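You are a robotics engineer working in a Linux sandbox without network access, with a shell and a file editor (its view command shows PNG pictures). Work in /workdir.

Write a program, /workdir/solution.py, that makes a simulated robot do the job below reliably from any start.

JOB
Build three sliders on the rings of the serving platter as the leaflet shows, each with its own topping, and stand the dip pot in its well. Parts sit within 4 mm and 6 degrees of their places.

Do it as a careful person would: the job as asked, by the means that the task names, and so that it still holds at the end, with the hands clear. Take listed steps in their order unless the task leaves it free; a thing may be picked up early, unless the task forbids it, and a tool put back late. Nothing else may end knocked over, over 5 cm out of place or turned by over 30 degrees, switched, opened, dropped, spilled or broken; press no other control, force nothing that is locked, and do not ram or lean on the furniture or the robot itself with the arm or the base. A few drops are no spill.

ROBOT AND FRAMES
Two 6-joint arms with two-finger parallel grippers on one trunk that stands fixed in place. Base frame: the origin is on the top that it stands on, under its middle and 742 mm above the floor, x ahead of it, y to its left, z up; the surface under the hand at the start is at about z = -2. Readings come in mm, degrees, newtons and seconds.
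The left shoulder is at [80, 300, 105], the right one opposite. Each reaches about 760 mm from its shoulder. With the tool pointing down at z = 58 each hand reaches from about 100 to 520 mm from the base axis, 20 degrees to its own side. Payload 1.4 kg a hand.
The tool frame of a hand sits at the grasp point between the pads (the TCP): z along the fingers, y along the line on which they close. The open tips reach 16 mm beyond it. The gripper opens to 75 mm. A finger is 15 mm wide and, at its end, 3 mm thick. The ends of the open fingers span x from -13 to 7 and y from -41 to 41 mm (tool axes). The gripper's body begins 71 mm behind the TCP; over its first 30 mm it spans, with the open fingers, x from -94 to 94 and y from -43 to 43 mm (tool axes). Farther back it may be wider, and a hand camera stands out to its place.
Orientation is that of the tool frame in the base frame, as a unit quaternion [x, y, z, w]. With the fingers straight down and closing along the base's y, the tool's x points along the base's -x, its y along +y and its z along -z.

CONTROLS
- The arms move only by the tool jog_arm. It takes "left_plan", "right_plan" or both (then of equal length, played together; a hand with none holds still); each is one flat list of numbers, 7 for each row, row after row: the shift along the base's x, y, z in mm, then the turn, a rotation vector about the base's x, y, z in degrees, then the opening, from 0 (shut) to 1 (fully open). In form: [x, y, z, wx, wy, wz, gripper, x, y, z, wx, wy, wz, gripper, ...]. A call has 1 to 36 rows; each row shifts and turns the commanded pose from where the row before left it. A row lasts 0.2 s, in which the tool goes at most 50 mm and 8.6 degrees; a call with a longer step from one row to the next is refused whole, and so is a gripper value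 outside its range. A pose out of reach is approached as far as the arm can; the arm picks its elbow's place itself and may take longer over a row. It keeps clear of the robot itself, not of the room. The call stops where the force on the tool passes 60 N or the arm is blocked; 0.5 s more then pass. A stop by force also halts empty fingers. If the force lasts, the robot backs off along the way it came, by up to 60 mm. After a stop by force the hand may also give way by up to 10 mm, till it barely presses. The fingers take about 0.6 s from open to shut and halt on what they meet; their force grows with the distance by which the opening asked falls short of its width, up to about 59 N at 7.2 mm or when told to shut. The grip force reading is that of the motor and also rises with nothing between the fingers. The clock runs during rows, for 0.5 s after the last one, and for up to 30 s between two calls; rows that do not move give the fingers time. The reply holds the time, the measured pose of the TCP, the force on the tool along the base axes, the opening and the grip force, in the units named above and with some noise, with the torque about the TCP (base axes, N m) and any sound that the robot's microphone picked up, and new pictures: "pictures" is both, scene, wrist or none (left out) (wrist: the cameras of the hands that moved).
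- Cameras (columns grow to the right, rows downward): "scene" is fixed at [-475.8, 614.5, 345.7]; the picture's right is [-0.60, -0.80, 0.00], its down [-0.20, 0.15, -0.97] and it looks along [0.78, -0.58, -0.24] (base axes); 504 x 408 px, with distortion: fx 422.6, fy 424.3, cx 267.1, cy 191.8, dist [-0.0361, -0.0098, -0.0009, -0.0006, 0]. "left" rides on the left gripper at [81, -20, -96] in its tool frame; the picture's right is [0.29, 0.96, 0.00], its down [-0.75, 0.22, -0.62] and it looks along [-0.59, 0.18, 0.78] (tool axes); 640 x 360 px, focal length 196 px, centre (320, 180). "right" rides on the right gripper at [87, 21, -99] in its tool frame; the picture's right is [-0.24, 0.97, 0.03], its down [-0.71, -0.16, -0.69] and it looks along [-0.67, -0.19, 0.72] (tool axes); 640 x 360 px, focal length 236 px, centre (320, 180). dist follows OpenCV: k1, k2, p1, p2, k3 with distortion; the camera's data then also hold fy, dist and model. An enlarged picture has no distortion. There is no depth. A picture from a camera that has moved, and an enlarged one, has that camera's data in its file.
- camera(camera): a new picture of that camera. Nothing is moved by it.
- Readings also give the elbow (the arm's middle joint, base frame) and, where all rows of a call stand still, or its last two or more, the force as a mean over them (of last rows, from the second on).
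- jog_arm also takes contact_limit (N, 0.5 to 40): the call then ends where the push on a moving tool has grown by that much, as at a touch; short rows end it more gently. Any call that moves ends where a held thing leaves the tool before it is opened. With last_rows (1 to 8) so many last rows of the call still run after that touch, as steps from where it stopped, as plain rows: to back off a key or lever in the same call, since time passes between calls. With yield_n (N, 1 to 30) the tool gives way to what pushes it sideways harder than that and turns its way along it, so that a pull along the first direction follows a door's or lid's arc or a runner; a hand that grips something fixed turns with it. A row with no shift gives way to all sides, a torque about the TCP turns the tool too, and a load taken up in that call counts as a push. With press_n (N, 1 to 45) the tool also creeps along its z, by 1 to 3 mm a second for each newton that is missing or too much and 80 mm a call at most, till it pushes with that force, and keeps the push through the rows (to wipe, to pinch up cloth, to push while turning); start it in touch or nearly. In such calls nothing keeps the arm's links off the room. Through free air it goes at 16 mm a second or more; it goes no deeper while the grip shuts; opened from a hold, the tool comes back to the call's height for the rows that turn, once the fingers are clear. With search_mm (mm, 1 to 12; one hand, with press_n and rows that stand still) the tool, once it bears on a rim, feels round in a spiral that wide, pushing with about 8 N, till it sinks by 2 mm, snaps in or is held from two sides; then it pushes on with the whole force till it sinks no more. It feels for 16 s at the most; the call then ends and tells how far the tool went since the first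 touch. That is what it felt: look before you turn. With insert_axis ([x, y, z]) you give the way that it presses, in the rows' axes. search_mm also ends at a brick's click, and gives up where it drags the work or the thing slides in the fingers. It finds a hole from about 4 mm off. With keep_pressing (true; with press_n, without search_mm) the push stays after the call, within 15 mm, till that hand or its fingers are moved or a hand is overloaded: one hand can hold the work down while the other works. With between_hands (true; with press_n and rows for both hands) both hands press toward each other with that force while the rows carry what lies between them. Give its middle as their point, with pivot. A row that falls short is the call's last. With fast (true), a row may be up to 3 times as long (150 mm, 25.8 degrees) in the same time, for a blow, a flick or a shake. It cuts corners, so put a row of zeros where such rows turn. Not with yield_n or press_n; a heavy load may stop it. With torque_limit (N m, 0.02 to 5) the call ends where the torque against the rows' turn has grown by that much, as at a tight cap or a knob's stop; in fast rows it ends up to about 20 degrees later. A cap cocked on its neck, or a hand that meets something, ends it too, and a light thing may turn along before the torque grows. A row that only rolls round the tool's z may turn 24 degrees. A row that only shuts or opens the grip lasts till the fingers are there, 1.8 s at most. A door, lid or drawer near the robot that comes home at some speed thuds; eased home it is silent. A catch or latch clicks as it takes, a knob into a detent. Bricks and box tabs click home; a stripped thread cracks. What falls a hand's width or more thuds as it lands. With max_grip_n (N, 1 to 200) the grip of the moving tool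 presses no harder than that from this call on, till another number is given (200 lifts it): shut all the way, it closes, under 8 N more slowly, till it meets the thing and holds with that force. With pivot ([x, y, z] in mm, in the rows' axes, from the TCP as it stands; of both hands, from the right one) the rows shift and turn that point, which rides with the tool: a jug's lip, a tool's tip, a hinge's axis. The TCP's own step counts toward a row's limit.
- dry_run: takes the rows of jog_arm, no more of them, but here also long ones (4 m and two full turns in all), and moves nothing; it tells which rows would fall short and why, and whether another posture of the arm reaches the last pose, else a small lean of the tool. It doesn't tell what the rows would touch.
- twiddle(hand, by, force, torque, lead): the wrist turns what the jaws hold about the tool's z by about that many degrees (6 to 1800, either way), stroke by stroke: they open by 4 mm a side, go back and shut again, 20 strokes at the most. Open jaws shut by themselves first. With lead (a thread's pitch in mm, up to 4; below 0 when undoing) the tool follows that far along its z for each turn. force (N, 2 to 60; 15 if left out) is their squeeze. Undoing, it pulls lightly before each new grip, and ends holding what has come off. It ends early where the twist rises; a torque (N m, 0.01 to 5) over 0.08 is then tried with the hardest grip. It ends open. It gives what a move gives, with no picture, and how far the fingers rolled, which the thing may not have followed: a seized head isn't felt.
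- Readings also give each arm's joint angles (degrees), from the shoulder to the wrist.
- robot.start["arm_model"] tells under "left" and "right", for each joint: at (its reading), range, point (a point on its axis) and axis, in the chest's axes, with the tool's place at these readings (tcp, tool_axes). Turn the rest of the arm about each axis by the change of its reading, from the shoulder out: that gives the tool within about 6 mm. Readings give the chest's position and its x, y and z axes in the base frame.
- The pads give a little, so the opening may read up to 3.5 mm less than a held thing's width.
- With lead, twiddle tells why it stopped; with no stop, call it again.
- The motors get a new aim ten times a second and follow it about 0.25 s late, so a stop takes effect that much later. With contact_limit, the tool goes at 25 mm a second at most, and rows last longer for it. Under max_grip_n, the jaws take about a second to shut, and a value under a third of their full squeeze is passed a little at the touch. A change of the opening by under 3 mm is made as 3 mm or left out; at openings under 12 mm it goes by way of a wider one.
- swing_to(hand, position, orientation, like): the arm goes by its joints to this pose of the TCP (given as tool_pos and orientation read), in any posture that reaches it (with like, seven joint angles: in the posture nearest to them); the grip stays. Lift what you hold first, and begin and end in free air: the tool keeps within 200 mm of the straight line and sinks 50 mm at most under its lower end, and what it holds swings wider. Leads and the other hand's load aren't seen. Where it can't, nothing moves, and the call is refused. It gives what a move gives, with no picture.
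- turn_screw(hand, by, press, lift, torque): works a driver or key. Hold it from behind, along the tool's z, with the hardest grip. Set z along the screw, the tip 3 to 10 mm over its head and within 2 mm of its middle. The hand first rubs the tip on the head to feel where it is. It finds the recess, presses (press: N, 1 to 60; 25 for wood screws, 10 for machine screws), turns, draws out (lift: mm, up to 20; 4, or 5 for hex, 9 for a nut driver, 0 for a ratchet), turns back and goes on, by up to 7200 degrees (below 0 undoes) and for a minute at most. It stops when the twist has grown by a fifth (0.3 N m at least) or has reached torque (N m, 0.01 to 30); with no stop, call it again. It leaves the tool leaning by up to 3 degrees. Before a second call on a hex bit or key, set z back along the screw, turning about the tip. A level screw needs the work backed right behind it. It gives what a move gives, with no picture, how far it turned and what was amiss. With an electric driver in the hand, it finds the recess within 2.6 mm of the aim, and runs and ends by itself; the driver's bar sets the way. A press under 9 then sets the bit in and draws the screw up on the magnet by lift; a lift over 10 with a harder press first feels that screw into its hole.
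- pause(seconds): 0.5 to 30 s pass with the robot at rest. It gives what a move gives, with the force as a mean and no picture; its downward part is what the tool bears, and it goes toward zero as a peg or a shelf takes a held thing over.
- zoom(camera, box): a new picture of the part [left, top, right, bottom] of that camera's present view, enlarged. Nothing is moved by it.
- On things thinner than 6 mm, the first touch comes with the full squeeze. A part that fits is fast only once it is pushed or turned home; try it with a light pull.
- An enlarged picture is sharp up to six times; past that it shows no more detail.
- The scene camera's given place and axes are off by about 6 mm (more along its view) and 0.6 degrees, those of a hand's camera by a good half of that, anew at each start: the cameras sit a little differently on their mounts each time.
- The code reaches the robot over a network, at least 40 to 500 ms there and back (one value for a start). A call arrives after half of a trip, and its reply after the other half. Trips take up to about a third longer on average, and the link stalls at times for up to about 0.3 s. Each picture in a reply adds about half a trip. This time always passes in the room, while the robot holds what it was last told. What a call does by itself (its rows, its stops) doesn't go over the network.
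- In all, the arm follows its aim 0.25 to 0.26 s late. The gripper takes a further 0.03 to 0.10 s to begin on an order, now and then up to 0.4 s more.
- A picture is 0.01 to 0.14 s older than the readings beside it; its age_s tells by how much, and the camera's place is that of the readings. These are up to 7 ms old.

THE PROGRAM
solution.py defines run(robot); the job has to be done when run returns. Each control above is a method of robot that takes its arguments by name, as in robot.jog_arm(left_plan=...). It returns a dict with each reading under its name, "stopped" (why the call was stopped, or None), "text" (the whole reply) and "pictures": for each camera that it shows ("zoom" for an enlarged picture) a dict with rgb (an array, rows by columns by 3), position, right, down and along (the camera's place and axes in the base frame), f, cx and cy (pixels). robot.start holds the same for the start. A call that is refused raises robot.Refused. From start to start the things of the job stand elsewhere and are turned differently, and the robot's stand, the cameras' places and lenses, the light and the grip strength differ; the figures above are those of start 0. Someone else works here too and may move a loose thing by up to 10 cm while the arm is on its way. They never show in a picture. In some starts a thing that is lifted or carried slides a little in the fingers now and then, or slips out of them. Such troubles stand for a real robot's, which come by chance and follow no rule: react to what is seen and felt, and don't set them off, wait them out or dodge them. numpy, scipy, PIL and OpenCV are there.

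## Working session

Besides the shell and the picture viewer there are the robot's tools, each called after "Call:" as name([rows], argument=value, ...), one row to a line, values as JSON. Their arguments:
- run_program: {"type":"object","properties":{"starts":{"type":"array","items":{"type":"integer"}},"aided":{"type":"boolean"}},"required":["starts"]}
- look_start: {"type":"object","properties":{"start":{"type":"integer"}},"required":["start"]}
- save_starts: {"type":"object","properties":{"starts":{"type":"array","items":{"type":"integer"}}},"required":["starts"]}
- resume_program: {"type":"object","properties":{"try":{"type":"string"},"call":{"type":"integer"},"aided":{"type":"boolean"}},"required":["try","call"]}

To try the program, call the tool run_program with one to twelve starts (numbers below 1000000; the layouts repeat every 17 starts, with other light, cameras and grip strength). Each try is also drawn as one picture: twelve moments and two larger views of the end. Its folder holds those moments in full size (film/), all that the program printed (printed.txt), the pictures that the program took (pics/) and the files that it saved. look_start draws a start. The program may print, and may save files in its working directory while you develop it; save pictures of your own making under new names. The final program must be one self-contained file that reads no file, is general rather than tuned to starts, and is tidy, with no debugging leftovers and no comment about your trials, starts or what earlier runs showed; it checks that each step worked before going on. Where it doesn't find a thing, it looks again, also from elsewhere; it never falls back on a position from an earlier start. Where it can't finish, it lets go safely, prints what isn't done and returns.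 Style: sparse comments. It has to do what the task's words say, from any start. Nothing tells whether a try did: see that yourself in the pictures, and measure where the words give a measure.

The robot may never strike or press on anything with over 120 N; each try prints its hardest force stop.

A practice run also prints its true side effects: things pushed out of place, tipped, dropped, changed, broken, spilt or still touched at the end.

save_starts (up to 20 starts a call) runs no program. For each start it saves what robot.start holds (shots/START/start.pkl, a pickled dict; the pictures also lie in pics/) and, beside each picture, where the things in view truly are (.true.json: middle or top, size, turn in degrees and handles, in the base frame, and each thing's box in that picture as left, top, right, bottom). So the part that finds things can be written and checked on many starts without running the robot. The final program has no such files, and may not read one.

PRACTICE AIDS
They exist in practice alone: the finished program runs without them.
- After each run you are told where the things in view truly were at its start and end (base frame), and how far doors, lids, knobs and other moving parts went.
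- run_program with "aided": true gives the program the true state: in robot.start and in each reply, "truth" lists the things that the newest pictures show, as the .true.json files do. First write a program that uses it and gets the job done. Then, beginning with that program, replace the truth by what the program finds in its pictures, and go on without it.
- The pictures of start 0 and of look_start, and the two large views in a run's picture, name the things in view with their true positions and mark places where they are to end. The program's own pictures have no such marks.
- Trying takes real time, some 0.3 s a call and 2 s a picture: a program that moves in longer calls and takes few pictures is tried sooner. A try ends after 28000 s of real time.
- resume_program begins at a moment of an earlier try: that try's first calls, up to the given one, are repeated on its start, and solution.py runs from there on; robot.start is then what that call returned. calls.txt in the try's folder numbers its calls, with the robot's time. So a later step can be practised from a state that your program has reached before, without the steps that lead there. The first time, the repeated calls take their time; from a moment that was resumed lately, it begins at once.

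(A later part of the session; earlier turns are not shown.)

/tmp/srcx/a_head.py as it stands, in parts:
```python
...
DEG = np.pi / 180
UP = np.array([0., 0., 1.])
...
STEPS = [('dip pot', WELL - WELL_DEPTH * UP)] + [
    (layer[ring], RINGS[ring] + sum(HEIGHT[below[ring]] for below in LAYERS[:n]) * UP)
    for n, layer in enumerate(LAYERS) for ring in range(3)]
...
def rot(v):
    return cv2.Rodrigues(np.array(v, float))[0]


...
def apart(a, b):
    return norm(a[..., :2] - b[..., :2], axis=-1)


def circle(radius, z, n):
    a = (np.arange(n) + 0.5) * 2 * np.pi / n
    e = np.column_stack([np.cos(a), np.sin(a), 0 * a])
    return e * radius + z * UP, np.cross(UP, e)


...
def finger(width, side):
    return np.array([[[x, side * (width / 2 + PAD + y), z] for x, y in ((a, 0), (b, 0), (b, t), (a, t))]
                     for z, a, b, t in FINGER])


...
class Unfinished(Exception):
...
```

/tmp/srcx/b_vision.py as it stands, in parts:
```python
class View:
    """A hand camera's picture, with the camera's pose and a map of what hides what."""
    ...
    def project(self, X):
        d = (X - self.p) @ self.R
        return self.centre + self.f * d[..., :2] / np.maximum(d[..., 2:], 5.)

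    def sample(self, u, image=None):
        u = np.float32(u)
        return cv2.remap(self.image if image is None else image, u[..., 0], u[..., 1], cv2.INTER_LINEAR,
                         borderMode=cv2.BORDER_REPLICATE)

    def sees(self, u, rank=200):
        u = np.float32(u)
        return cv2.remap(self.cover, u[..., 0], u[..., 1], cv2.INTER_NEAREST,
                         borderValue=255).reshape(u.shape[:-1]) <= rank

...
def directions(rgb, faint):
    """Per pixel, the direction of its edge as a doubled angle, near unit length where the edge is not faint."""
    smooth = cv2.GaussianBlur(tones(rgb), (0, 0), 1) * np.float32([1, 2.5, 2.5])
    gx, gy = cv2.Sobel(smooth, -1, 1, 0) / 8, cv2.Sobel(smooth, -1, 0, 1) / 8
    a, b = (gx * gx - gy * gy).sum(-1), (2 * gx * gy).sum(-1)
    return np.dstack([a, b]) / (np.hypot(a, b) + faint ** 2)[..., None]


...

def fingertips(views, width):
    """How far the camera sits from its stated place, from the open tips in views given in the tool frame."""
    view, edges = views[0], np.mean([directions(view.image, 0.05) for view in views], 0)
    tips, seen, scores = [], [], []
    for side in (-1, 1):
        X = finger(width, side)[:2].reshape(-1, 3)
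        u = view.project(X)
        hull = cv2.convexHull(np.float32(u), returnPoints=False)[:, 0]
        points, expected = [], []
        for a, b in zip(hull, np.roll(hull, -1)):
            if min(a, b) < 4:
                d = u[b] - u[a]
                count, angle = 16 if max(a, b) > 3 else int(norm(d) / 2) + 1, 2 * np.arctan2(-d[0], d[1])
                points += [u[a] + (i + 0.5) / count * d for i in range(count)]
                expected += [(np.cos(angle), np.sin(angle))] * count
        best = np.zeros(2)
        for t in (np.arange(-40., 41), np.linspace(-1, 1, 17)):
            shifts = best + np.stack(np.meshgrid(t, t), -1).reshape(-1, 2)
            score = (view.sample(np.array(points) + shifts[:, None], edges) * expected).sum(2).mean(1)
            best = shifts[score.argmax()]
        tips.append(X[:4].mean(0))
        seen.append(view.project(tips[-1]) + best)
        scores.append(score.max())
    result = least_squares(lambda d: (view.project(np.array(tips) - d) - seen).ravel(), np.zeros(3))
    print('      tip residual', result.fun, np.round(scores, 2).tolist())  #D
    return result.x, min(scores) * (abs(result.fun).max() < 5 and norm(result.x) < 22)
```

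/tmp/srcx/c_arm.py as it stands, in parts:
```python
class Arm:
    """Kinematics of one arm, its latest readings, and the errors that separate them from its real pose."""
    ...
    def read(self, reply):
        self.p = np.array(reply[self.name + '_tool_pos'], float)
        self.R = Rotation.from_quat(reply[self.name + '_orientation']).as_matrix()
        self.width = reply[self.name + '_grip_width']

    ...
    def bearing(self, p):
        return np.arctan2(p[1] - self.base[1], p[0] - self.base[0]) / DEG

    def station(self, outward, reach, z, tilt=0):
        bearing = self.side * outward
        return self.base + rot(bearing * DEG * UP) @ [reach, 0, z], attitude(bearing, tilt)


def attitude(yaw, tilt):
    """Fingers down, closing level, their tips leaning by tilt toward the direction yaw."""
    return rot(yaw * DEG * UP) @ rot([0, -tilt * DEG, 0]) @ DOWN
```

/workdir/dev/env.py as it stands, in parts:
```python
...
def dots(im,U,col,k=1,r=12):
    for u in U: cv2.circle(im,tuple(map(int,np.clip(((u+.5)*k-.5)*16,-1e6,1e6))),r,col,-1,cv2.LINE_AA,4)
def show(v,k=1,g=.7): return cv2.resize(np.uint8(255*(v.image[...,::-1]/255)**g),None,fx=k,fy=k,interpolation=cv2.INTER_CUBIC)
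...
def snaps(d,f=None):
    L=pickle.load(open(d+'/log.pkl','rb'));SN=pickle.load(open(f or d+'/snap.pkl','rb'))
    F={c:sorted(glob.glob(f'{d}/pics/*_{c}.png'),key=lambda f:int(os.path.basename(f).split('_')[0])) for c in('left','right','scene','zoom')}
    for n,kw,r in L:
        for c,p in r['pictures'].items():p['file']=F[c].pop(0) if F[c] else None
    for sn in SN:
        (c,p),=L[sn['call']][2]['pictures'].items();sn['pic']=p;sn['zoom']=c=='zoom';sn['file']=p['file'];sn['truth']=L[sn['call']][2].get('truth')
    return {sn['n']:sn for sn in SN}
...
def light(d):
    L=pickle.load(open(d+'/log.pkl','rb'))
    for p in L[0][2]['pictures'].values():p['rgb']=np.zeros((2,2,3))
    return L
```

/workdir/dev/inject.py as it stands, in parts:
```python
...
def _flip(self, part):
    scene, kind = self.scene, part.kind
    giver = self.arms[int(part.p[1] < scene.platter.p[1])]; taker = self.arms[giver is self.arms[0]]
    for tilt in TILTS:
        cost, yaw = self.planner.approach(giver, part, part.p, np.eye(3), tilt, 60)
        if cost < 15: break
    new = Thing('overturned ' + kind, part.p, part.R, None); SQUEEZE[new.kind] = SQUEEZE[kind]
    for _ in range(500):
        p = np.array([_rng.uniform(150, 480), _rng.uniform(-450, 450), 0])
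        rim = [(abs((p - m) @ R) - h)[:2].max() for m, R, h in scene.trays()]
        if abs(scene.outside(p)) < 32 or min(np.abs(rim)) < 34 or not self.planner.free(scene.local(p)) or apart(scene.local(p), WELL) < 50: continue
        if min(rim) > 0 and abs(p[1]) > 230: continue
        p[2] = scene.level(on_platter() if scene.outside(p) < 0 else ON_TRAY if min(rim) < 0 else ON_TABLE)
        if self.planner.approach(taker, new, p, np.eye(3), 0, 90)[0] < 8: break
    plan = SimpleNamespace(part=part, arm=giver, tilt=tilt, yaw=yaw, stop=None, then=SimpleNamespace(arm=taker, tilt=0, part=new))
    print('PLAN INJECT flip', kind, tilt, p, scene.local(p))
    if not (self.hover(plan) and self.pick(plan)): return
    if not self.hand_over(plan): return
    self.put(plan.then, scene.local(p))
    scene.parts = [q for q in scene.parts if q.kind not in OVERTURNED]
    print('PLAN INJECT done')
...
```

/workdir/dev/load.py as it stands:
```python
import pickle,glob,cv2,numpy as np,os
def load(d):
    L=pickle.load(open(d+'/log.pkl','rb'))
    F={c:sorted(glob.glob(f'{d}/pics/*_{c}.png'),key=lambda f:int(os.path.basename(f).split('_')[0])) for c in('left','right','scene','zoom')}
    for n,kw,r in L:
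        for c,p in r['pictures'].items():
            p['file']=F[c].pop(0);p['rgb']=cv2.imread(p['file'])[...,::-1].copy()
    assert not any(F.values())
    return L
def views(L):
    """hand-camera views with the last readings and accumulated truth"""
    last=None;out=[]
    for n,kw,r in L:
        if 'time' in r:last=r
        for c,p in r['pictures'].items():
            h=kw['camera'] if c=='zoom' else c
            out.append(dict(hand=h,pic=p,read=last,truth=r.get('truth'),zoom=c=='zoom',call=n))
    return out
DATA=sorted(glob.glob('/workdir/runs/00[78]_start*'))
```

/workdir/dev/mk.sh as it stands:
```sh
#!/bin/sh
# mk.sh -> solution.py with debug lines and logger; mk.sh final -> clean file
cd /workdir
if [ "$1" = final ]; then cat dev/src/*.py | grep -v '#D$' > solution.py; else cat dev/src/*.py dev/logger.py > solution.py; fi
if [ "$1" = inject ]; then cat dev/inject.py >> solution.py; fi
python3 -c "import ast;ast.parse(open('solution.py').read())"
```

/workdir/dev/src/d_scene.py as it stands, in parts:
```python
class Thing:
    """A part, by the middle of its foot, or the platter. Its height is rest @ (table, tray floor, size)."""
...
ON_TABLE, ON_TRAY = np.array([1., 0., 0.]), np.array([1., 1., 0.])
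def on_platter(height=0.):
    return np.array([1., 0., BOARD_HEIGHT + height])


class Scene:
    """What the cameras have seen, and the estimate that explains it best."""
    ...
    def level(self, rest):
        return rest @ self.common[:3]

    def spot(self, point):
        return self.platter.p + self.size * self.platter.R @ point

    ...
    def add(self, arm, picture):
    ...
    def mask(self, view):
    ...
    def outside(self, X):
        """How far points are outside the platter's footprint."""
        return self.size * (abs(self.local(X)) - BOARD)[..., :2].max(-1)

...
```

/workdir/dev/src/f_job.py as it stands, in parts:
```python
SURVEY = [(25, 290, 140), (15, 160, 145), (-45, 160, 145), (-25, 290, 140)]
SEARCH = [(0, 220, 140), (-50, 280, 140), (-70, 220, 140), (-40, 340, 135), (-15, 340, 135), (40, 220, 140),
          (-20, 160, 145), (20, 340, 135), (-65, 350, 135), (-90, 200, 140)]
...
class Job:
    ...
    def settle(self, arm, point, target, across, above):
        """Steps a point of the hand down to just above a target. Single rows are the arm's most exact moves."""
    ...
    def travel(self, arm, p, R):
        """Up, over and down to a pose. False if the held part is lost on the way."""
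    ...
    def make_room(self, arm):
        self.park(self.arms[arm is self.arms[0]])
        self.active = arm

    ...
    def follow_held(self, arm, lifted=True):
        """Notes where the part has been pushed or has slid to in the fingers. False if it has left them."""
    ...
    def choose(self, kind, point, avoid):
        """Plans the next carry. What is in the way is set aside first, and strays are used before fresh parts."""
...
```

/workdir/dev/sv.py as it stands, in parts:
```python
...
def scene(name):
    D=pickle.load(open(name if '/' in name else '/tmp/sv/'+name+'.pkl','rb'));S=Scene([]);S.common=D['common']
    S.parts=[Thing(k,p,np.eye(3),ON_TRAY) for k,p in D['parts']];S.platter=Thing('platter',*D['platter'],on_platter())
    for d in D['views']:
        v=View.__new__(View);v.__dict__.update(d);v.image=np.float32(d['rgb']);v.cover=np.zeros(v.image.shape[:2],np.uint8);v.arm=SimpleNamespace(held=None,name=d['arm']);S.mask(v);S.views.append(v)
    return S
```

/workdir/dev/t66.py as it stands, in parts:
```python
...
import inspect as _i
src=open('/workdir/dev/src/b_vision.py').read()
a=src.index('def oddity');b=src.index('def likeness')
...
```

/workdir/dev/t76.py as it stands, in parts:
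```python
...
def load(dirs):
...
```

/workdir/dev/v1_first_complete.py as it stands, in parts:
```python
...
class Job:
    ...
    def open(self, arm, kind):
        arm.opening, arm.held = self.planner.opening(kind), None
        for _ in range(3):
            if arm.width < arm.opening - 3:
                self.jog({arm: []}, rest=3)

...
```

View /workdir/dev/m1.png

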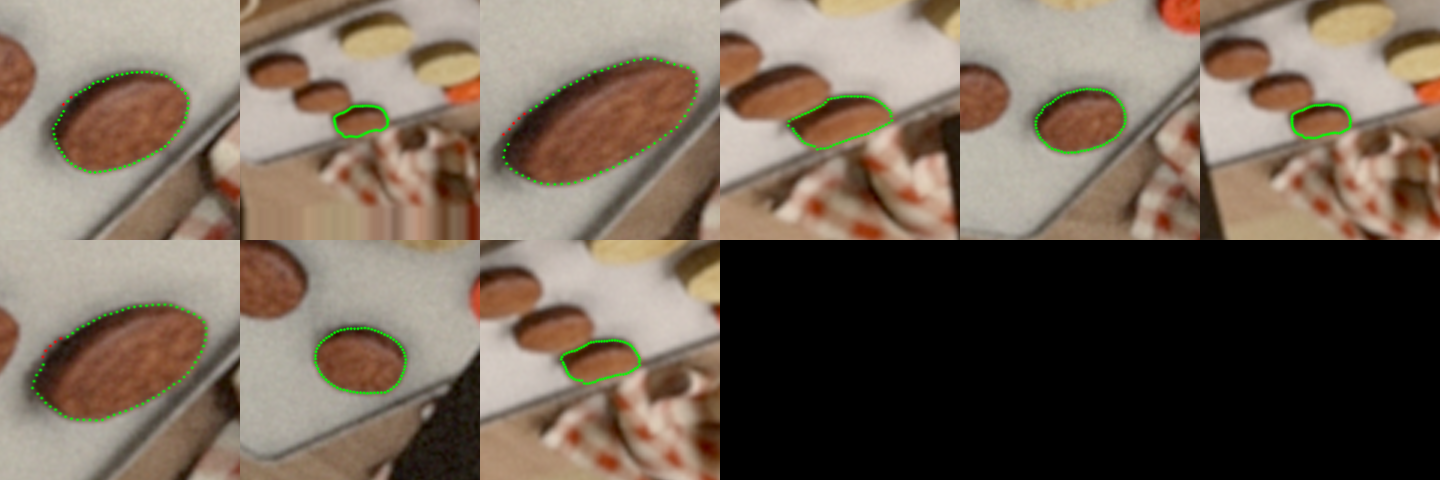

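```bash
cd /workdir; export OMP_NUM_THREADS=1 OPENBLAS_NUM_THREADS=1; cat > dev/t83.py <<'EOF'
# coverage of the work area by survey stations
from env import *
runs=sorted(glob.glob('/workdir/runs/04[56]_*'))
P=np.array([t[1] for d in runs for t in pickle.load(open(d+'/snap.pkl','rb'))[0]['parts']]);print(P.min(0),P.max(0))
G=np.array([[x,y,0.] for x in range(170,520,24) for y in range(-630,631,24)]);Q=np.vstack([P,P*[1,-1,1]])
G=G[np.array([apart(Q,g).min() for g in G])<40];print(len(G))
C=list(dict.fromkeys(SURVEY+SEARCH+[(b,r,z) for b in range(-70,61,10) for r,z in((160,145),(220,140),(290,140),(340,135))]))
ring=circle(27,10,16)[0];W=[]
for d in runs[:14]:
    L=light(d);w=np.zeros((len(C)+1,len(G)))
    for name in('left','right'):
        L[0][2]['pictures'][name]['rgb']=np.zeros((360,640,3));arm=Arm(name,L[0][2]);S=Scene([arm])
        for i,c in enumerate(C+[None]):
            v=View(L[0][2]['pictures'][name]);v.arm=arm;v.width=0 if c else 75;v.hand_p,v.hand_R=arm.station(*c) if c else (arm.p,arm.R)
            v.p,v.R=v.hand_p+v.hand_R@arm.eye,v.hand_R@arm.eye_axes;S.mask(v)
            X=G[:,None]+ring;sh=(v.sees(v.project(X))&((X-v.p)@v.R[:,2]>30)).mean(1);ok=(abs(G-v.p-v.R[:,2]*150)[:,:2].max(1)<285)
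            w[i]+=(sh>.75)*ok*np.minimum(1,(260/norm(G-v.p,axis=1))**2)
    W.append(w)
W=np.array(W);pickle.dump((W,C,G),open('/tmp/cov.pkl','wb'))
tot=lambda st:W[:,[C.index(c) for c in st]+[-1]].sum(1)
def rep(st):t=tot(st);return np.round([100*(t<x).mean() for x in(.7,1,1.5,2)],1),round(t.min(),2)
loss=lambda st:np.exp(-2.5*tot(st)).mean()
for n in(0,3,6,10):print('now',4+n,rep(SURVEY+SEARCH[:n]))
both=[c for c in C if c[1]<=290 and -c[1]*np.sin(c[0]*DEG)<125]
for n in(4,5,6):
    st=(SURVEY+SURVEY)[:n]
    for _ in range(4):
        for i in reversed(range(n)):st[i]=min(both,key=lambda c:loss(st[:i]+[c]+st[i+1:]))
    print(n,st,rep(st))
st=list(SURVEY)
for _ in range(2):st.append(min(both,key=lambda c:loss(st+[c])));print('add',st[-1],rep(st))
for _ in range(6):st.append(min([c for c in C if c not in st],key=lambda c:loss(st+[c])));print('then',st[-1],rep(st))
EOF
python3 dev/t83.py
```

```text
[ 162.6  -622.44   -2.08] [507.54 534.39   4.3 ]
640
now 4 (array([ 6.3, 15.6, 34.8, 61.4]), np.float64(0.0))
now 7 (array([ 1.1,  7.7, 16.1, 27.8]), np.float64(0.0))
now 10 (array([ 0.6,  3.8,  9.2, 17.4]), np.float64(0.0))
now 14 (array([0. , 0.1, 2.3, 7.9]), np.float64(0.0))
4 [(20, 290, 140), (15, 160, 145), (-10, 160, 145), (-20, 220, 140)] (array([ 1.6,  8.5, 22.8, 48.9]), np.float64(0.0))
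5 [(20, 290, 140), (20, 220, 140), (-10, 160, 145), (-25, 290, 140), (0, 160, 145)] (array([ 0.1,  3.4, 12.3, 26.8]), np.float64(0.0))
6 [(25, 290, 140), (20, 220, 140), (-20, 160, 145), (-25, 290, 140), (10, 290, 140), (0, 160, 145)] (array([ 0.1,  0.8,  7. , 21.4]), np.float64(0.0))
add (0, 160, 145) (array([ 1.5,  7.6, 17. , 35.8]), np.float64(0.0))
add (10, 290, 140) (array([ 0.5,  1.2, 11.2, 27.2]), np.float64(0.0))
then (-10, 160, 145) (array([ 0.3,  1. ,  5.8, 15. ]), np.float64(0.0))
then (30, 340, 135) (array([0. , 0.1, 1.7, 8.7]), np.float64(0.0))
then (0, 340, 135) (array([0. , 0. , 0.9, 4.6]), np.float64(0.0))
then (-65, 350, 135) (array([0. , 0. , 0.7, 3. ]), np.float64(0.0))
then (20, 220, 140) (array([0. , 0. , 0.1, 1.4]), np.float64(0.0))
then (60, 340, 135) (array([0. , 0. , 0.1, 0.6]), np.float64(0.0))
```

```bash
cd /workdir; python3 - <<'EOF'
import pickle,glob,numpy as np
N={}
for d in glob.glob('runs/04[56]_*'):
    for n,kw,r in pickle.load(open(d+'/log.pkl','rb'))[:25]:
        for t in r.get('truth') or []:
            if 'centre' in t:N.setdefault(t['name'],[]).append([*t['centre'],(t.get('foot_top_z') or [0,0])[1]])
for k,x in N.items():
    if k.split()[-1] not in('bun','patty','slice','pot'):print(k,np.min(x,0),np.max(x,0))
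import sys;sys.path.insert(0,'/workdir/dev'); from ed import sub
sub('f',"""SURVEY = [(25, 290, 140), (15, 160, 145), (-45, 160, 145), (-25, 290, 140)]
SEARCH = [(0, 220, 140), (-50, 280, 140), (-70, 220, 140), (-40, 340, 135), (-15, 340, 135), (40, 220, 140),
          (-20, 160, 145), (20, 340, 135), (-65, 350, 135), (-90, 200, 140)]
""","""# Stations of a hand: degrees outward, reach and height.
SURVEY = [(25, 290, 140), (10, 290, 140), (15, 160, 145), (0, 160, 145), (-45, 160, 145), (-25, 290, 140)]
SEARCH = [(30, 340, 135), (-10, 220, 140), (-50, 280, 140), (-70, 220, 140), (-40, 340, 135), (0, 340, 135),
          (40, 220, 140), (-20, 160, 145), (-15, 340, 135), (20, 220, 140), (-65, 350, 135), (-90, 200, 140)]
""")
EOF
sed -i '/^both=/,$d' dev/t83.py; python3 dev/t83.py
```

```text
serving platter [ 216. -207.   -1.    8.] [344. 179.   9.  18.]
napkin [274. 369.  16.   0.] [413. 675.  25.   0.]
cream tray [ 320. -538.   -4.    2.] [ 405. -206.    5.   11.]
white tray [275. 108.  -4.   2.] [419. 441.   5.  11.]
slider platter leaflet [ 572. -194.  124.  256.] [653. 159. 132. 265.]
[ 162.6  -622.44   -2.08] [507.54 534.39   4.3 ]
640
now 4 (array([ 0.5,  1.2, 11.2, 27.2]), np.float64(0.0))
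now 7 (array([0. , 0. , 2.2, 9.5]), np.float64(0.0))
now 10 (array([0. , 0. , 1.5, 6.4]), np.float64(0.0))
now 14 (array([0. , 0. , 0.1, 0.9]), np.float64(0.0))
```

```bash
cd /workdir; python3 - <<'EOF'
import glob,os,re,collections
n=0;K=collections.Counter();rows=[]
for d in sorted(glob.glob('runs/0*')):
    if int(d[5:8])<19 or not os.path.exists(d+'/out.txt'):continue
    o=open(d+'/out.txt').read()
    if 'INJECT' in o or 'PLAN' not in o:continue
    n+=1
    for i,b in enumerate(o.split('PLAN ')[1:]):
        if 'left the tool' in b:
            k=b.split(' [')[0];K[k]+=1;rows.append(f"{d[5:8]}/{d[14:]}:{k[:3]}#{i}")
print(n,K);print(' '.join(rows))
EOF
```

```text
91 Counter({'bottom bun': 5, 'top bun': 4, 'pineapple': 3, 'patty': 3, 'tomato': 2, 'onion 1 right': 1})
019/3:oni#8 020/2:bot#11 020/4:pin#9 023/5:pin#10 024/2:bot#1 024/6:tom#7 024/7:tom#10 025/12:pat#4 025/12:top#13 026/3:top#14 030/217:top#16 030/230:bot#3 034/314:pin#8 036/371:pat#7 045/459:bot#2 045/461:bot#3 046/468:pat#8 046/478:top#15
```

```bash
cd /workdir; python3 - <<'EOF'
import sys;sys.path.insert(0,'/workdir/dev'); from ed import sub
sub('f',"""        self.make_room(taker)
        if not self.follow_held(taker):
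""","""        spot = self.scene.spot(plan.stop)
        taker.held.home = spot, attitude(taker.bearing(spot), 0)
        self.make_room(taker)
        if not self.follow_held(taker):
""")
sub('f',"taken_with=R)","home=(part.p, R))")
sub('f',"""        held, R = arm.held, arm.held.taken_with
        if self.travel(arm, held.part.p - R @ held.p + 20 * UP, R):
            self.settle(arm, held.p, held.part.p, 2., 2.8)
""","""        held, (spot, R) = arm.held, arm.held.home
        if self.travel(arm, spot - R @ held.p + 20 * UP, R):
            self.settle(arm, held.p, spot, 2., 2.8)
""")
EOF
grep -n taken_with dev/src/*.py; sh dev/mk.sh inject
```

```text
(no output)
```

Call:
run_program(starts=[480,482,485,489], aided=true)

```text
start 480: the program ran to its end; ended at 135 s after 64 calls; force stops 0; side effects: sb dip is still touched; picture: runs/047_start480/film.png
truly, at the start (base frame, mm): serving platter middle [303.0, 52.0, 8.0], turned 85.0 degrees; bottom bun middle [316.0, 468.0, 11.0], turned -94.0 degrees; fried patty middle [398.0, 478.0, 10.0], turned -90.0 degrees; tomato slice middle [283.0, 313.0, 8.0], turned -115.0 degrees; sesame top bun middle [386.0, -179.0, 17.0], turned -92.0 degrees; bottom bun middle [295.0, 385.0, 11.0], turned -111.0 degrees; fried patty middle [398.0, 398.0, 10.0], turned -40.0 degrees; onion slice middle [290.0, -327.0, 8.0], turned -42.0 degrees; sesame top bun middle [377.0, -252.0, 17.0], turned -86.0 degrees; bottom bun middle [285.0, -253.0, 11.0], turned 175.0 degrees; fried patty middle [398.0, 318.0, 10.0], turned 10.0 degrees; pineapple slice middle [295.0, -167.0, 8.0], turned 8.0 degrees; sesame top bun middle [364.0, -332.0, 17.0], turned 117.0 degrees; dip pot middle [480.0,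 321.0, 21.0], turned 145.0 degrees; cream tray middle [378.0, -250.0, 5.0], turned -92.0 degrees; white tray middle [383.0, 398.0, 5.0], turned -90.0 degrees
truly, at the end (base frame, mm): serving platter middle [303.0, 52.0, 8.0], turned 85.0 degrees; bottom bun middle [316.0, 467.0, 11.0], turned -94.0 degrees; fried patty middle [398.0, 478.0, 10.0], turned -90.0 degrees; tomato slice middle [283.0, 313.0, 8.0], turned -115.0 degrees; sesame top bun middle [386.0, -179.0, 17.0], turned -92.0 degrees; bottom bun middle [295.0, 385.0, 11.0], turned -111.0 degrees; fried patty middle [398.0, 398.0, 10.0], turned -40.0 degrees; onion slice middle [290.0, -327.0, 8.0], turned -42.0 degrees; sesame top bun middle [377.0, -252.0, 17.0], turned -86.0 degrees; bottom bun middle [285.0, -253.0, 11.0], turned 175.0 degrees; fried patty middle [398.0, 318.0, 10.0], turned 10.0 degrees; pineapple slice middle [295.0, -167.0, 8.0], turned 8.0 degrees; sesame top bun middle [364.0, -332.0, 17.0], turned 117.0 degrees; dip pot middle [304.0, -297.0, 138.0], turned -151.0 degrees; cream tray middle [378.0, -250.0, 5.0], turned -92.0 degrees; slider platter leaflet middle [643.0, 83.0, 132.0], turned -90.0 degrees
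ValueError: matmul: Input operand 1 does not have enough dimensions (has 0, gufunc core with signature (n?,k),(k,m?)->(n

start 482: the program ran to its end; ended at 111 s after 61 calls; force stops 0; side effects: sb dip is still touched; picture: runs/047_start482/film.png
truly, at the start (base frame, mm): serving platter middle [242.0, 42.0, 5.0], turned -8.0 degrees; bottom bun middle [249.0, 431.0, 8.0], turned 130.0 degrees; fried patty middle [361.0, 443.0, 7.0], turned -88.0 degrees; tomato slice middle [284.0, 350.0, 5.0], turned -59.0 degrees; sesame top bun middle [448.0, 296.0, 14.0], turned 179.0 degrees; bottom bun middle [307.0, -324.0, 8.0], turned 99.0 degrees; fried patty middle [365.0, 361.0, 7.0], turned -38.0 degrees; onion slice middle [307.0, -398.0, 5.0], turned -47.0 degrees; sesame top bun middle [410.0, -330.0, 14.0], turned -55.0 degrees; bottom bun middle [255.0, 278.0, 8.0], turned -147.0 degrees; fried patty middle [368.0, 278.0, 7.0], turned 12.0 degrees; pineapple slice middle [328.0, -235.0, 6.0], turned 3.0 degrees; sesame top bun middle [402.0, -419.0, 14.0], turned 159.0 degrees; dip pot middle [422.0, -256.0, 18.0], turned 32.0 degrees; cream tray middle [405.0, -328.0, 2.0], turned -97.0 degrees; white tray middle [350.0, 360.0, 2.0], turned -88.0 degrees
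truly, at the end (base frame, mm): serving platter middle [242.0, 42.0, 5.0], turned -8.0 degrees; bottom bun middle [249.0, 431.0, 8.0], turned 130.0 degrees; fried patty middle [361.0, 443.0, 7.0], turned -88.0 degrees; tomato slice middle [284.0, 350.0, 5.0], turned -59.0 degrees; sesame top bun middle [448.0, 296.0, 14.0], turned 179.0 degrees; bottom bun middle [307.0, -324.0, 8.0], turned 99.0 degrees; fried patty middle [365.0, 361.0, 7.0], turned -38.0 degrees; onion slice middle [307.0, -398.0, 5.0], turned -47.0 degrees; sesame top bun middle [410.0, -330.0, 14.0], turned -55.0 degrees; bottom bun middle [255.0, 278.0, 8.0], turned -147.0 degrees; fried patty middle [368.0, 278.0, 7.0], turned 12.0 degrees; pineapple slice middle [328.0, -235.0, 6.0], turned 3.0 degrees; sesame top bun middle [402.0, -419.0, 14.0], turned 159.0 degrees; dip pot middle [303.0, 298.0, 136.0], turned 117.0 degrees; white tray middle [350.0, 360.0, 2.0], turned -88.0 degrees; cream tray middle [405.0, -328.0, 2.0], turned -97.0 degrees
ValueError: matmul: Input operand 1 does not have enough dimensions (has 0, gufunc core with signature (n?,k),(k,m?)->(n

start 485: the program ran to its end; ended at 24 s after 20 calls; force stops 0; side effects: none; picture: runs/047_start485/film.png
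truly, at the start (base frame, mm): serving platter middle [312.0, -80.0, 1.0], turned -157.0 degrees; bottom bun middle [297.0, -393.0, 4.0], turned 36.0 degrees; fried patty middle [358.0, 329.0, 3.0], turned -87.0 degrees; tomato slice middle [241.0, 327.0, 1.0], turned 137.0 degrees; sesame top bun middle [384.0, -320.0, 10.0], turned -126.0 degrees; bottom bun middle [252.0, 244.0, 4.0], turned -12.0 degrees; fried patty middle [363.0, 247.0, 3.0], turned -37.0 degrees; onion slice middle [295.0, -475.0, 1.0], turned -41.0 degrees; sesame top bun middle [458.0, 211.0, 10.0], turned 150.0 degrees; bottom bun middle [271.0, 170.0, 4.0], turned -32.0 degrees; fried patty middle [368.0, 165.0, 3.0], turned 13.0 degrees; pineapple slice middle [298.0, -311.0, 1.0], turned 9.0 degrees; sesame top bun middle [399.0, -462.0, 10.0], turned 16.0 degrees; dip pot middle [410.0, -392.0, 14.0], turned 3.0 degrees; white tray middle [348.0, 246.0, -2.0], turned -87.0 degrees; cream tray middle [385.0, -395.0, -2.0], turned -91.0 degrees
truly, at the end (base frame, mm): serving platter middle [312.0, -80.0, 1.0], turned -157.0 degrees; bottom bun middle [297.0, -393.0, 4.0], turned 36.0 degrees; fried patty middle [358.0, 329.0, 3.0], turned -87.0 degrees; tomato slice middle [241.0, 327.0, 1.0], turned 137.0 degrees; sesame top bun middle [384.0, -320.0, 10.0], turned -126.0 degrees; bottom bun middle [252.0, 244.0, 4.0], turned -12.0 degrees; fried patty middle [363.0, 247.0, 3.0], turned -37.0 degrees; onion slice middle [295.0, -475.0, 1.0], turned -41.0 degrees; sesame top bun middle [458.0, 211.0, 10.0], turned 150.0 degrees; fried patty middle [368.0, 165.0, 3.0], turned 13.0 degrees; pineapple slice middle [298.0, -311.0, 1.0], turned 9.0 degrees; sesame top bun middle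 [399.0, -462.0, 10.0], turned 16.0 degrees; dip pot middle [410.0, -392.0, 14.0], turned 3.0 degrees; napkin middle [331.0, 508.0, 17.0], its own corners [[365.0, 556.0, -7.0], [207.0, 517.0, 0.0], [367.0, 440.0, 28.0], [455.0, 471.0, -6.0]], 21% lying open; cream tray middle [385.0, -395.0, -2.0], turned -91.0 degrees; white tray middle [348.0, 246.0, -2.0], turned -87.0 degrees
Stopped: the right camera does not show the fingertips. Not in place: dip pot, bottom bun, bottom bun, bottom bun, patty

start 489: the program ran to its end; ended at 108 s after 64 calls; force stops 0; side effects: sb dip is still touched; picture: runs/047_start489/film.png
truly, at the start (base frame, mm): serving platter middle [274.0, 179.0, 0.0], turned 171.0 degrees; bottom bun middle [255.0, -236.0, 3.0], turned -117.0 degrees; fried patty middle [442.0, 510.0, 2.0], turned -97.0 degrees; tomato slice middle [337.0, 532.0, 0.0], turned -7.0 degrees; sesame top bun middle [361.0, -152.0, 9.0], turned -139.0 degrees; bottom bun middle [322.0, 453.0, 3.0], turned 153.0 degrees; fried patty middle [433.0, 430.0, 2.0], turned -47.0 degrees; onion slice middle [244.0, -306.0, 0.0], turned -48.0 degrees; sesame top bun middle [376.0, -232.0, 9.0], turned 114.0 degrees; bottom bun middle [332.0, 355.0, 3.0], turned 67.0 degrees; fried patty middle [423.0, 350.0, 2.0], turned 3.0 degrees; pineapple slice middle [266.0, -147.0, 0.0], turned 2.0 degrees; sesame top bun middle [503.0, 346.0, 9.0], turned 105.0 degrees; dip pot middle [355.0, -303.0, 13.0], turned 34.0 degrees; cream tray middle [341.0, -238.0, -3.0], turned -98.0 degrees; white tray middle [419.0, 432.0, -3.0], turned -97.0 degrees
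truly, at the end (base frame, mm): serving platter middle [274.0, 179.0, 0.0], turned 171.0 degrees; bottom bun middle [255.0, -236.0, 3.0], turned -117.0 degrees; fried patty middle [442.0, 510.0, 2.0], turned -97.0 degrees; tomato slice middle [337.0, 532.0, 0.0], turned -7.0 degrees; sesame top bun middle [361.0, -152.0, 9.0], turned -139.0 degrees; bottom bun middle [322.0, 453.0, 3.0], turned 153.0 degrees; fried patty middle [433.0, 430.0, 2.0], turned -47.0 degrees; onion slice middle [244.0, -306.0, 0.0], turned -48.0 degrees; sesame top bun middle [376.0, -232.0, 9.0], turned 114.0 degrees; bottom bun middle [332.0, 355.0, 3.0], turned 67.0 degrees; fried patty middle [423.0, 350.0, 2.0], turned 3.0 degrees; pineapple slice middle [266.0, -147.0, 0.0], turned 2.0 degrees; sesame top bun middle [503.0, 346.0, 9.0], turned 105.0 degrees; dip pot middle [282.0, 292.0, 109.0], turned -6.0 degrees; cream tray middle [341.0, -238.0, -3.0], turned -98.0 degrees; white tray middle [419.0, 432.0, -3.0], turned -97.0 degrees
ValueError: matmul: Input operand 1 does not have enough dimensions (has 0, gufunc core with signature (n?,k),(k,m?)->(n
```

```bash
cd /workdir; sed -i 's/yaw=yaw, stop=None, then/yaw=yaw, stop=scene.local(p), then/' dev/inject.py; grep -B3 ValueError runs/047_start480/out.txt | cut -c1-100; head -5 runs/047_start485/out.txt | cut -c1-140; cat > dev/t84.py <<'EOF'
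# fingertip calibration pictures of a run
from env import *
def tipviews(d,name):
    L=light(d);Z=sorted(glob.glob(f'{d}/pics/*_zoom.png'),key=lambda f:int(os.path.basename(f).split('_')[0]));arm=Arm(name,L[0][2]);V=[]
    for n,kw,r in L[1:]:
        if kw.get('pictures'):break
        if n=='zoom':
            f=Z.pop(0)
            if kw['camera']==name:v=View({**r['pictures']['zoom'],'rgb':cv2.imread(f)[...,::-1]});v.p,v.R=arm.stated_eye,arm.eye_axes;V.append(v)
    return arm,V
if __name__=='__main__':
    arm,V=tipviews(*sys.argv[1:3]);s,sc=fingertips(V,arm.width);print(s,sc,V[0].f,V[0].image.shape,arm.stated_eye);ims=[]
    for v in V:
        im=show(v)
        for side in(-1,1):dots(im,v.project(finger(arm.width,side)[0]),(0,0,255),r=40);dots(im,v.project(finger(arm.width,side)[0]-s),(0,255,0),r=40)
        ims.append(cv2.resize(im,(480,270),interpolation=cv2.INTER_AREA))
    cv2.imwrite('/workdir/dev/m1.png',np.vstack([np.hstack(ims[:len(V)//2]),np.hstack(ims[len(V)//2:])]))
EOF
python3 dev/t84.py runs/047_start485 right
```

```text
  File "solution.py", line 528, in spot
    return self.platter.p + self.size * self.platter.R @ point
                            ~~~~~~~~~~~~~~~~~~~~~~~~~~~^~~~~~~
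ValueError: matmul: Input operand 1 does not have enough dimensions (has 0, gufunc core with signatu
      tip residual [ 0.1 -0.8 -0.1  0.9] [0.89, 0.92]
   tips left [-0.6 -1.8 -3.7] 0.89
      tip residual [ 0.9  5.6 -0.9 -5.3] [0.93, 0.76]
   tips right [ 3.7  4.7 -1.9] 0.0
Stopped: the right camera does not show the fingertips. Not in place: dip pot, bottom bun, bottom bun, bottom bun, patty, patty, patty, toma
      tip residual [ 0.93  5.62 -0.88 -5.31] [0.93, 0.76]
[ 3.67  4.74 -1.86] 0.0 518.7 (360, 640, 3) [ 82.5   19.6  -94.34]
```

View /workdir/dev/m1.png

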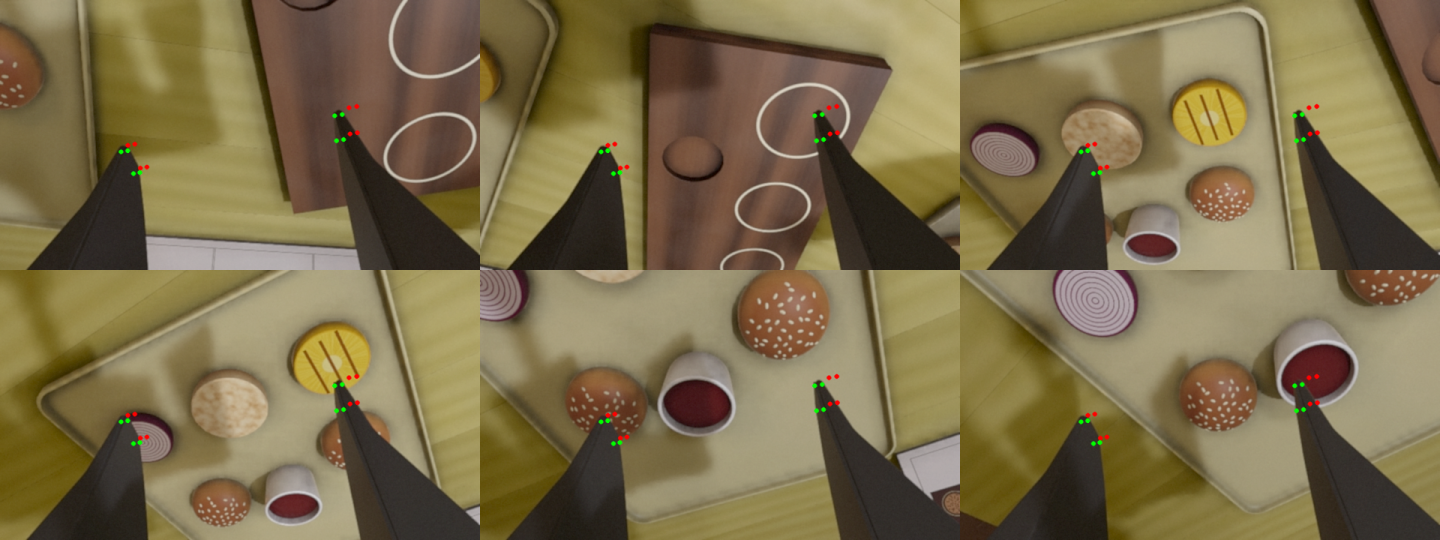

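```bash
cd /workdir; export OMP_NUM_THREADS=1 OPENBLAS_NUM_THREADS=1; cat > dev/t85.py <<'EOF'
from t84 import *
import env,io,contextlib
_ls=least_squares
def ls(f,x0,**k):
    r=_ls(f,x0,**k);ls.r=r;return r
env.least_squares=ls;rows=[];done=set()
for d in sorted(glob.glob('/workdir/runs/0*'))[::-1]:
    if int(d[14:17])<22 or not os.path.exists(d+'/log.pkl') or d[23:] in done:continue
    done.add(d[23:])
    for name in('left','right'):
        arm,V=tipviews(d,name)
        if not V:continue
        with contextlib.redirect_stdout(io.StringIO()):s,sc=fingertips(V,arm.width)
        v=V[0];u=[v.project(finger(arm.width,side)[0].mean(0)-s) for side in(-1,1)];e=ls.r.fun.reshape(2,2);roll=(e[0,1]-e[1,1])/norm(u[0]-u[1])/DEG
        v.image=np.mean([w.image for w in V],0);im=show(v,4,.5)
        for side,r in zip((-1,1),e):dots(im,v.project(finger(arm.width,side)[0])-v.project(finger(arm.width,side)[0].mean(0))+u[side>0]-r,(0,255,0),4,40)
        rows.append((abs(roll),d[14:],name,roll,abs(e).max(),s,np.hstack([cv2.getRectSubPix(im,(240,280),tuple(map(float,x*4))) for x in u])))
rows.sort(key=lambda r:-r[0]);print(len(rows),np.std([r[3] for r in rows]),[np.mean([r[3] for r in rows if r[2]==n]) for n in('left','right')],np.std([r[5] for r in rows],0))
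for r in rows[:9]:print(r[1],r[2],round(r[3],2),round(r[4],1),r[5])
cv2.imwrite('/workdir/dev/m1.png',np.vstack([np.hstack([r[6] for r in rows[i:i+3]]) for i in(0,3)]))
EOF
cd dev; python3 t85.py
```

```text
186 0.4446924870343082 [np.float64(-0.2204771590035435), np.float64(0.23668430170981625)] [3.5  2.33 3.49]
047_start485 right 2.22 5.6 [ 3.67  4.74 -1.86]
046_start470 left -2.04 4.9 [ 5.83 -4.14 -8.63]
039_start357 left -1.69 4.2 [12.6  -1.99 -6.84]
036_start371 left -1.39 3.5 [ 5.9  -7.21 -3.05]
046_start479 left -1.15 3.3 [-2.64 -2.07  8.1 ]
045_start467 right 1.05 2.8 [-0.02  1.   -7.38]
030_start217 right 0.91 2.3 [-3.65  4.89 -2.67]
046_start470 right 0.86 2.2 [-1.72  4.36  0.64]
025_start14 right 0.85 2.5 [-6.57  1.89  3.06]
```

View /workdir/dev/m1.png

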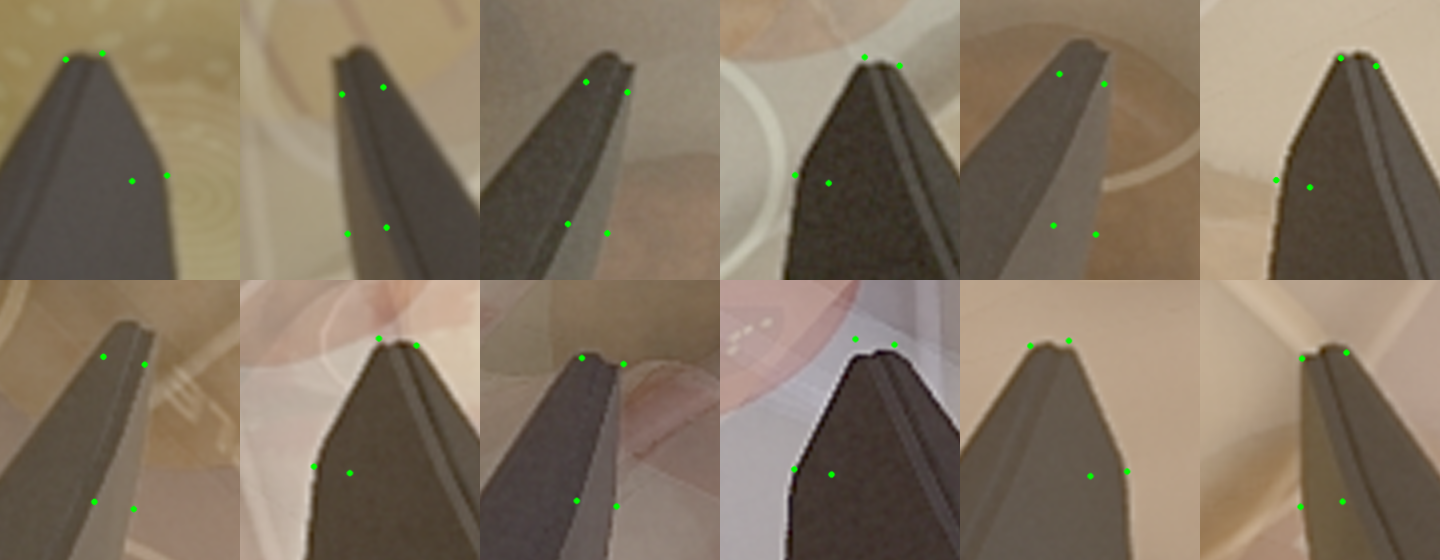

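```bash
cd /workdir; export OMP_NUM_THREADS=1 OPENBLAS_NUM_THREADS=1; python3 - <<'EOF'
s=open('dev/src/b_vision.py').read()
a=s.index("def fingertips(views, width):")
s=s[:a]+'''def find_tip(view, edges, X):
    """Slides the outline of a finger's end onto a map of edge directions. Gives the tip's pixel and a score."""
    u, points, expected = view.project(X), [], []
    hull = cv2.convexHull(np.float32(u), returnPoints=False)[:, 0]
    for a, b in zip(hull, np.roll(hull, -1)):
        if min(a, b) < 4:
            d = u[b] - u[a]
            count, angle = 16 if max(a, b) > 3 else int(norm(d) / 2) + EXTRA, 2 * np.arctan2(-d[0], d[1])
            points += [u[a] + (i + 0.5) / count * d for i in range(count)]
            expected += [(np.cos(angle), np.sin(angle))] * count
    best = np.zeros(2)
    for t in (np.arange(-48., 49), np.linspace(-1, 1, 17)):
        shifts = best + np.stack(np.meshgrid(t, t), -1).reshape(-1, 2)
        score = (view.sample(np.array(points) + shifts[:, None], edges) * expected).sum(2).mean(1)
        best = shifts[score.argmax()]
    return view.project(X[:4].mean(0)) + best, score.max()


def fingertips(views, width):
    """How far the camera sits from its stated place, from the open tips in views given in the tool frame."""
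    view, edges = views[0], np.mean([directions(view.image, 0.05) for view in views], 0)
    ends, shift = np.array([finger(width, side)[:2].reshape(-1, 3) for side in (-1, 1)]), np.zeros(3)
    for _ in range(3):
        seen, scores = zip(*(find_tip(view, edges, X - shift) for X in ends))
        result = least_squares(lambda d: (view.project(ends[:, :4].mean(1) - d) - seen).ravel(), shift)
        shift = result.x / max(1, norm(result.x) / 25)
    print('      tip residual', result.fun, np.round(scores, 2).tolist())  #D
    return shift, min(scores) * (abs(result.fun).max() < 9 and norm(result.x) < 25)


'''
open('dev/src/b_vision.py','w').write(s)
t=open('dev/t85.py').read()
t=t.replace("env.least_squares=ls;","env.least_squares=ls;env.EXTRA=int(sys.argv[1]);OLD={};exec(open('/workdir/dev/src_bak11/a_head.py').read()+open('/workdir/dev/src_bak11/b_vision.py').read(),OLD);DD=[];")
t=t.replace("s,sc=fingertips(V,arm.width)\n","s,sc=fingertips(V,arm.width);DD.append([*(s-OLD['fingertips'](V,arm.width)[0])*[1,arm.side,1],sc])\n")
t+="DD=np.array(DD);print('change',np.median(DD,0),DD.std(0),DD.min(0),DD.max(0))\n"
open('dev/t85.py','w').write(t.replace("rows[:9]","rows[:4]"))
EOF
cd dev; python3 t85.py 1 > /tmp/a1 & (python3 t85.py 4 > /tmp/a2); wait; cat /tmp/a1 /tmp/a2
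```

```text
186 0.30683314017355195 [np.float64(-0.13914722550389358), np.float64(0.2085188086011291)] [3.24 2.3  3.66]
046_start471 right 0.76 2.1 [-1.94 -0.86 -0.7 ]
025_start10 left -0.76 2.0 [ 2.36 -0.92 -4.33]
035_start312 right 0.75 2.1 [-5.16 -6.51  4.26]
046_start479 left -0.75 2.1 [-2.55 -2.01  8.65]
change [-0.02  0.   -0.03  0.89] [0.28 0.05 0.29 0.02] [-1.36 -0.18 -1.68  0.81] [0.75 0.13 0.54 0.93]
186 0.2873080447474301 [np.float64(-0.1278662246551614), np.float64(0.16741614799072208)] [3.24 2.3  3.67]
046_start471 right 0.76 2.1 [-1.93 -0.89 -0.71]
025_start10 left -0.76 2.0 [ 2.36 -0.92 -4.33]
046_start479 left -0.74 2.1 [-2.56 -2.01  8.69]
045_start467 right 0.65 1.7 [ 0.09  1.07 -7.67]
change [-0.03 -0.01 -0.11  0.88] [0.28 0.05 0.28 0.02] [-1.39 -0.15 -1.68  0.81] [0.72 0.11 0.58 0.92]
```

```bash
cd /workdir; export OMP_NUM_THREADS=1 OPENBLAS_NUM_THREADS=1; sed -i 's/+ EXTRA,/+ 4,/' dev/src/b_vision.py; sh dev/mk.sh inject; cat > dev/t86.py <<'EOF'
# planner feasibility on random variations of the layouts
from env import *
import io,contextlib
rng=np.random.default_rng(int(sys.argv[1]));runs=sorted(glob.glob('/workdir/runs/04[56]_*'));t0=time.time();n=0;worst=[]
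D=[(light(d)[0][2],pickle.load(open(d+'/snap.pkl','rb'))[0]) for d in runs]
while time.time()-t0<400:
    st,sn=D[rng.integers(len(D))];job=Job(SimpleNamespace(start=st));S=job.scene;S.common=sn['common'].copy();sh=np.r_[rng.uniform(-25,25),rng.uniform(-40,40),0]
    for a in job.arms:a.errors=rng.normal(size=26)*Arm.SPREAD*.6
    S.parts=[Thing(t[0],t[1]+sh,np.eye(3),ON_TRAY) for t in sn['parts']]
    S.platter=Thing('platter',np.r_[rng.uniform(200,355),sn['platter'][0][1]+sh[1]+rng.uniform(-30,30),S.level(on_platter())],rot(rng.uniform(0,6.3)*UP),on_platter())
    if min(S.outside(p.p) for p in S.parts)<45 or min(S.outside(p) for p in[np.zeros(3)]+[a.base for a in job.arms])<62:continue
    n+=1;mx=0
    try:
        with contextlib.redirect_stdout(io.StringIO()):
            for step,(kind,point) in enumerate(STEPS):
                for k in range(4):
                    plan=job.choose(kind,point,[]);to=point if plan.stop is None else plan.stop;plan.part.p=S.spot(to);plan.part.rest=on_platter(to[2]);mx=max(mx,plan.cost)
                    if plan.stop is None:job.served[plan.part]=step;break
                else:raise Unfinished('loop')
        worst.append(mx)
    except Unfinished as e:print(e,S.spot(point),[p.p[:2] for p in S.parts if p.kind==kind and p not in job.served],flush=True)
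print(n,len(worst),np.percentile(worst,[50,90,99,100]))
EOF
python3 dev/t86.py 1 > /tmp/a1 & python3 dev/t86.py 2 > /tmp/a2; wait; cat /tmp/a1 /tmp/a2 | cut -c1-200 | tail -20
```

```text
there is no way to carry the bottom bun to its place [119.3   11.31  12.29] [array([216.32, 290.12]), array([187.28, 200.54]), array([180.26, 348.3 ])]
there is no way to carry the bottom bun to its place [181.1  156.89  17.6 ] [array([158.41, 320.89])]
there is no way to carry the bottom bun to its place [269.97  26.91  17.6 ] [array([161.49, 325.8 ])]
there is no way to carry the dip pot to its place [340.61 201.84   5.92] [array([ 365.02, -271.  ])]
148 144 [ 4.    8.62 11.62 13.8 ]
there is no way to carry the bottom bun to its place [297.36 -24.35  17.6 ] [array([156.96, 304.94])]
there is no way to carry the bottom bun to its place [221.43 189.49  17.6 ] [array([160.61, 338.54])]
there is no way to carry the patty to its place [ 241.27 -232.92   28.67] [array([367.21, 210.29])]
there is no way to carry the top bun to its place [ 274.19 -342.1    59.31] [array([496.49,  51.12])]
154 150 [ 4.    8.92 12.36 16.59]
```

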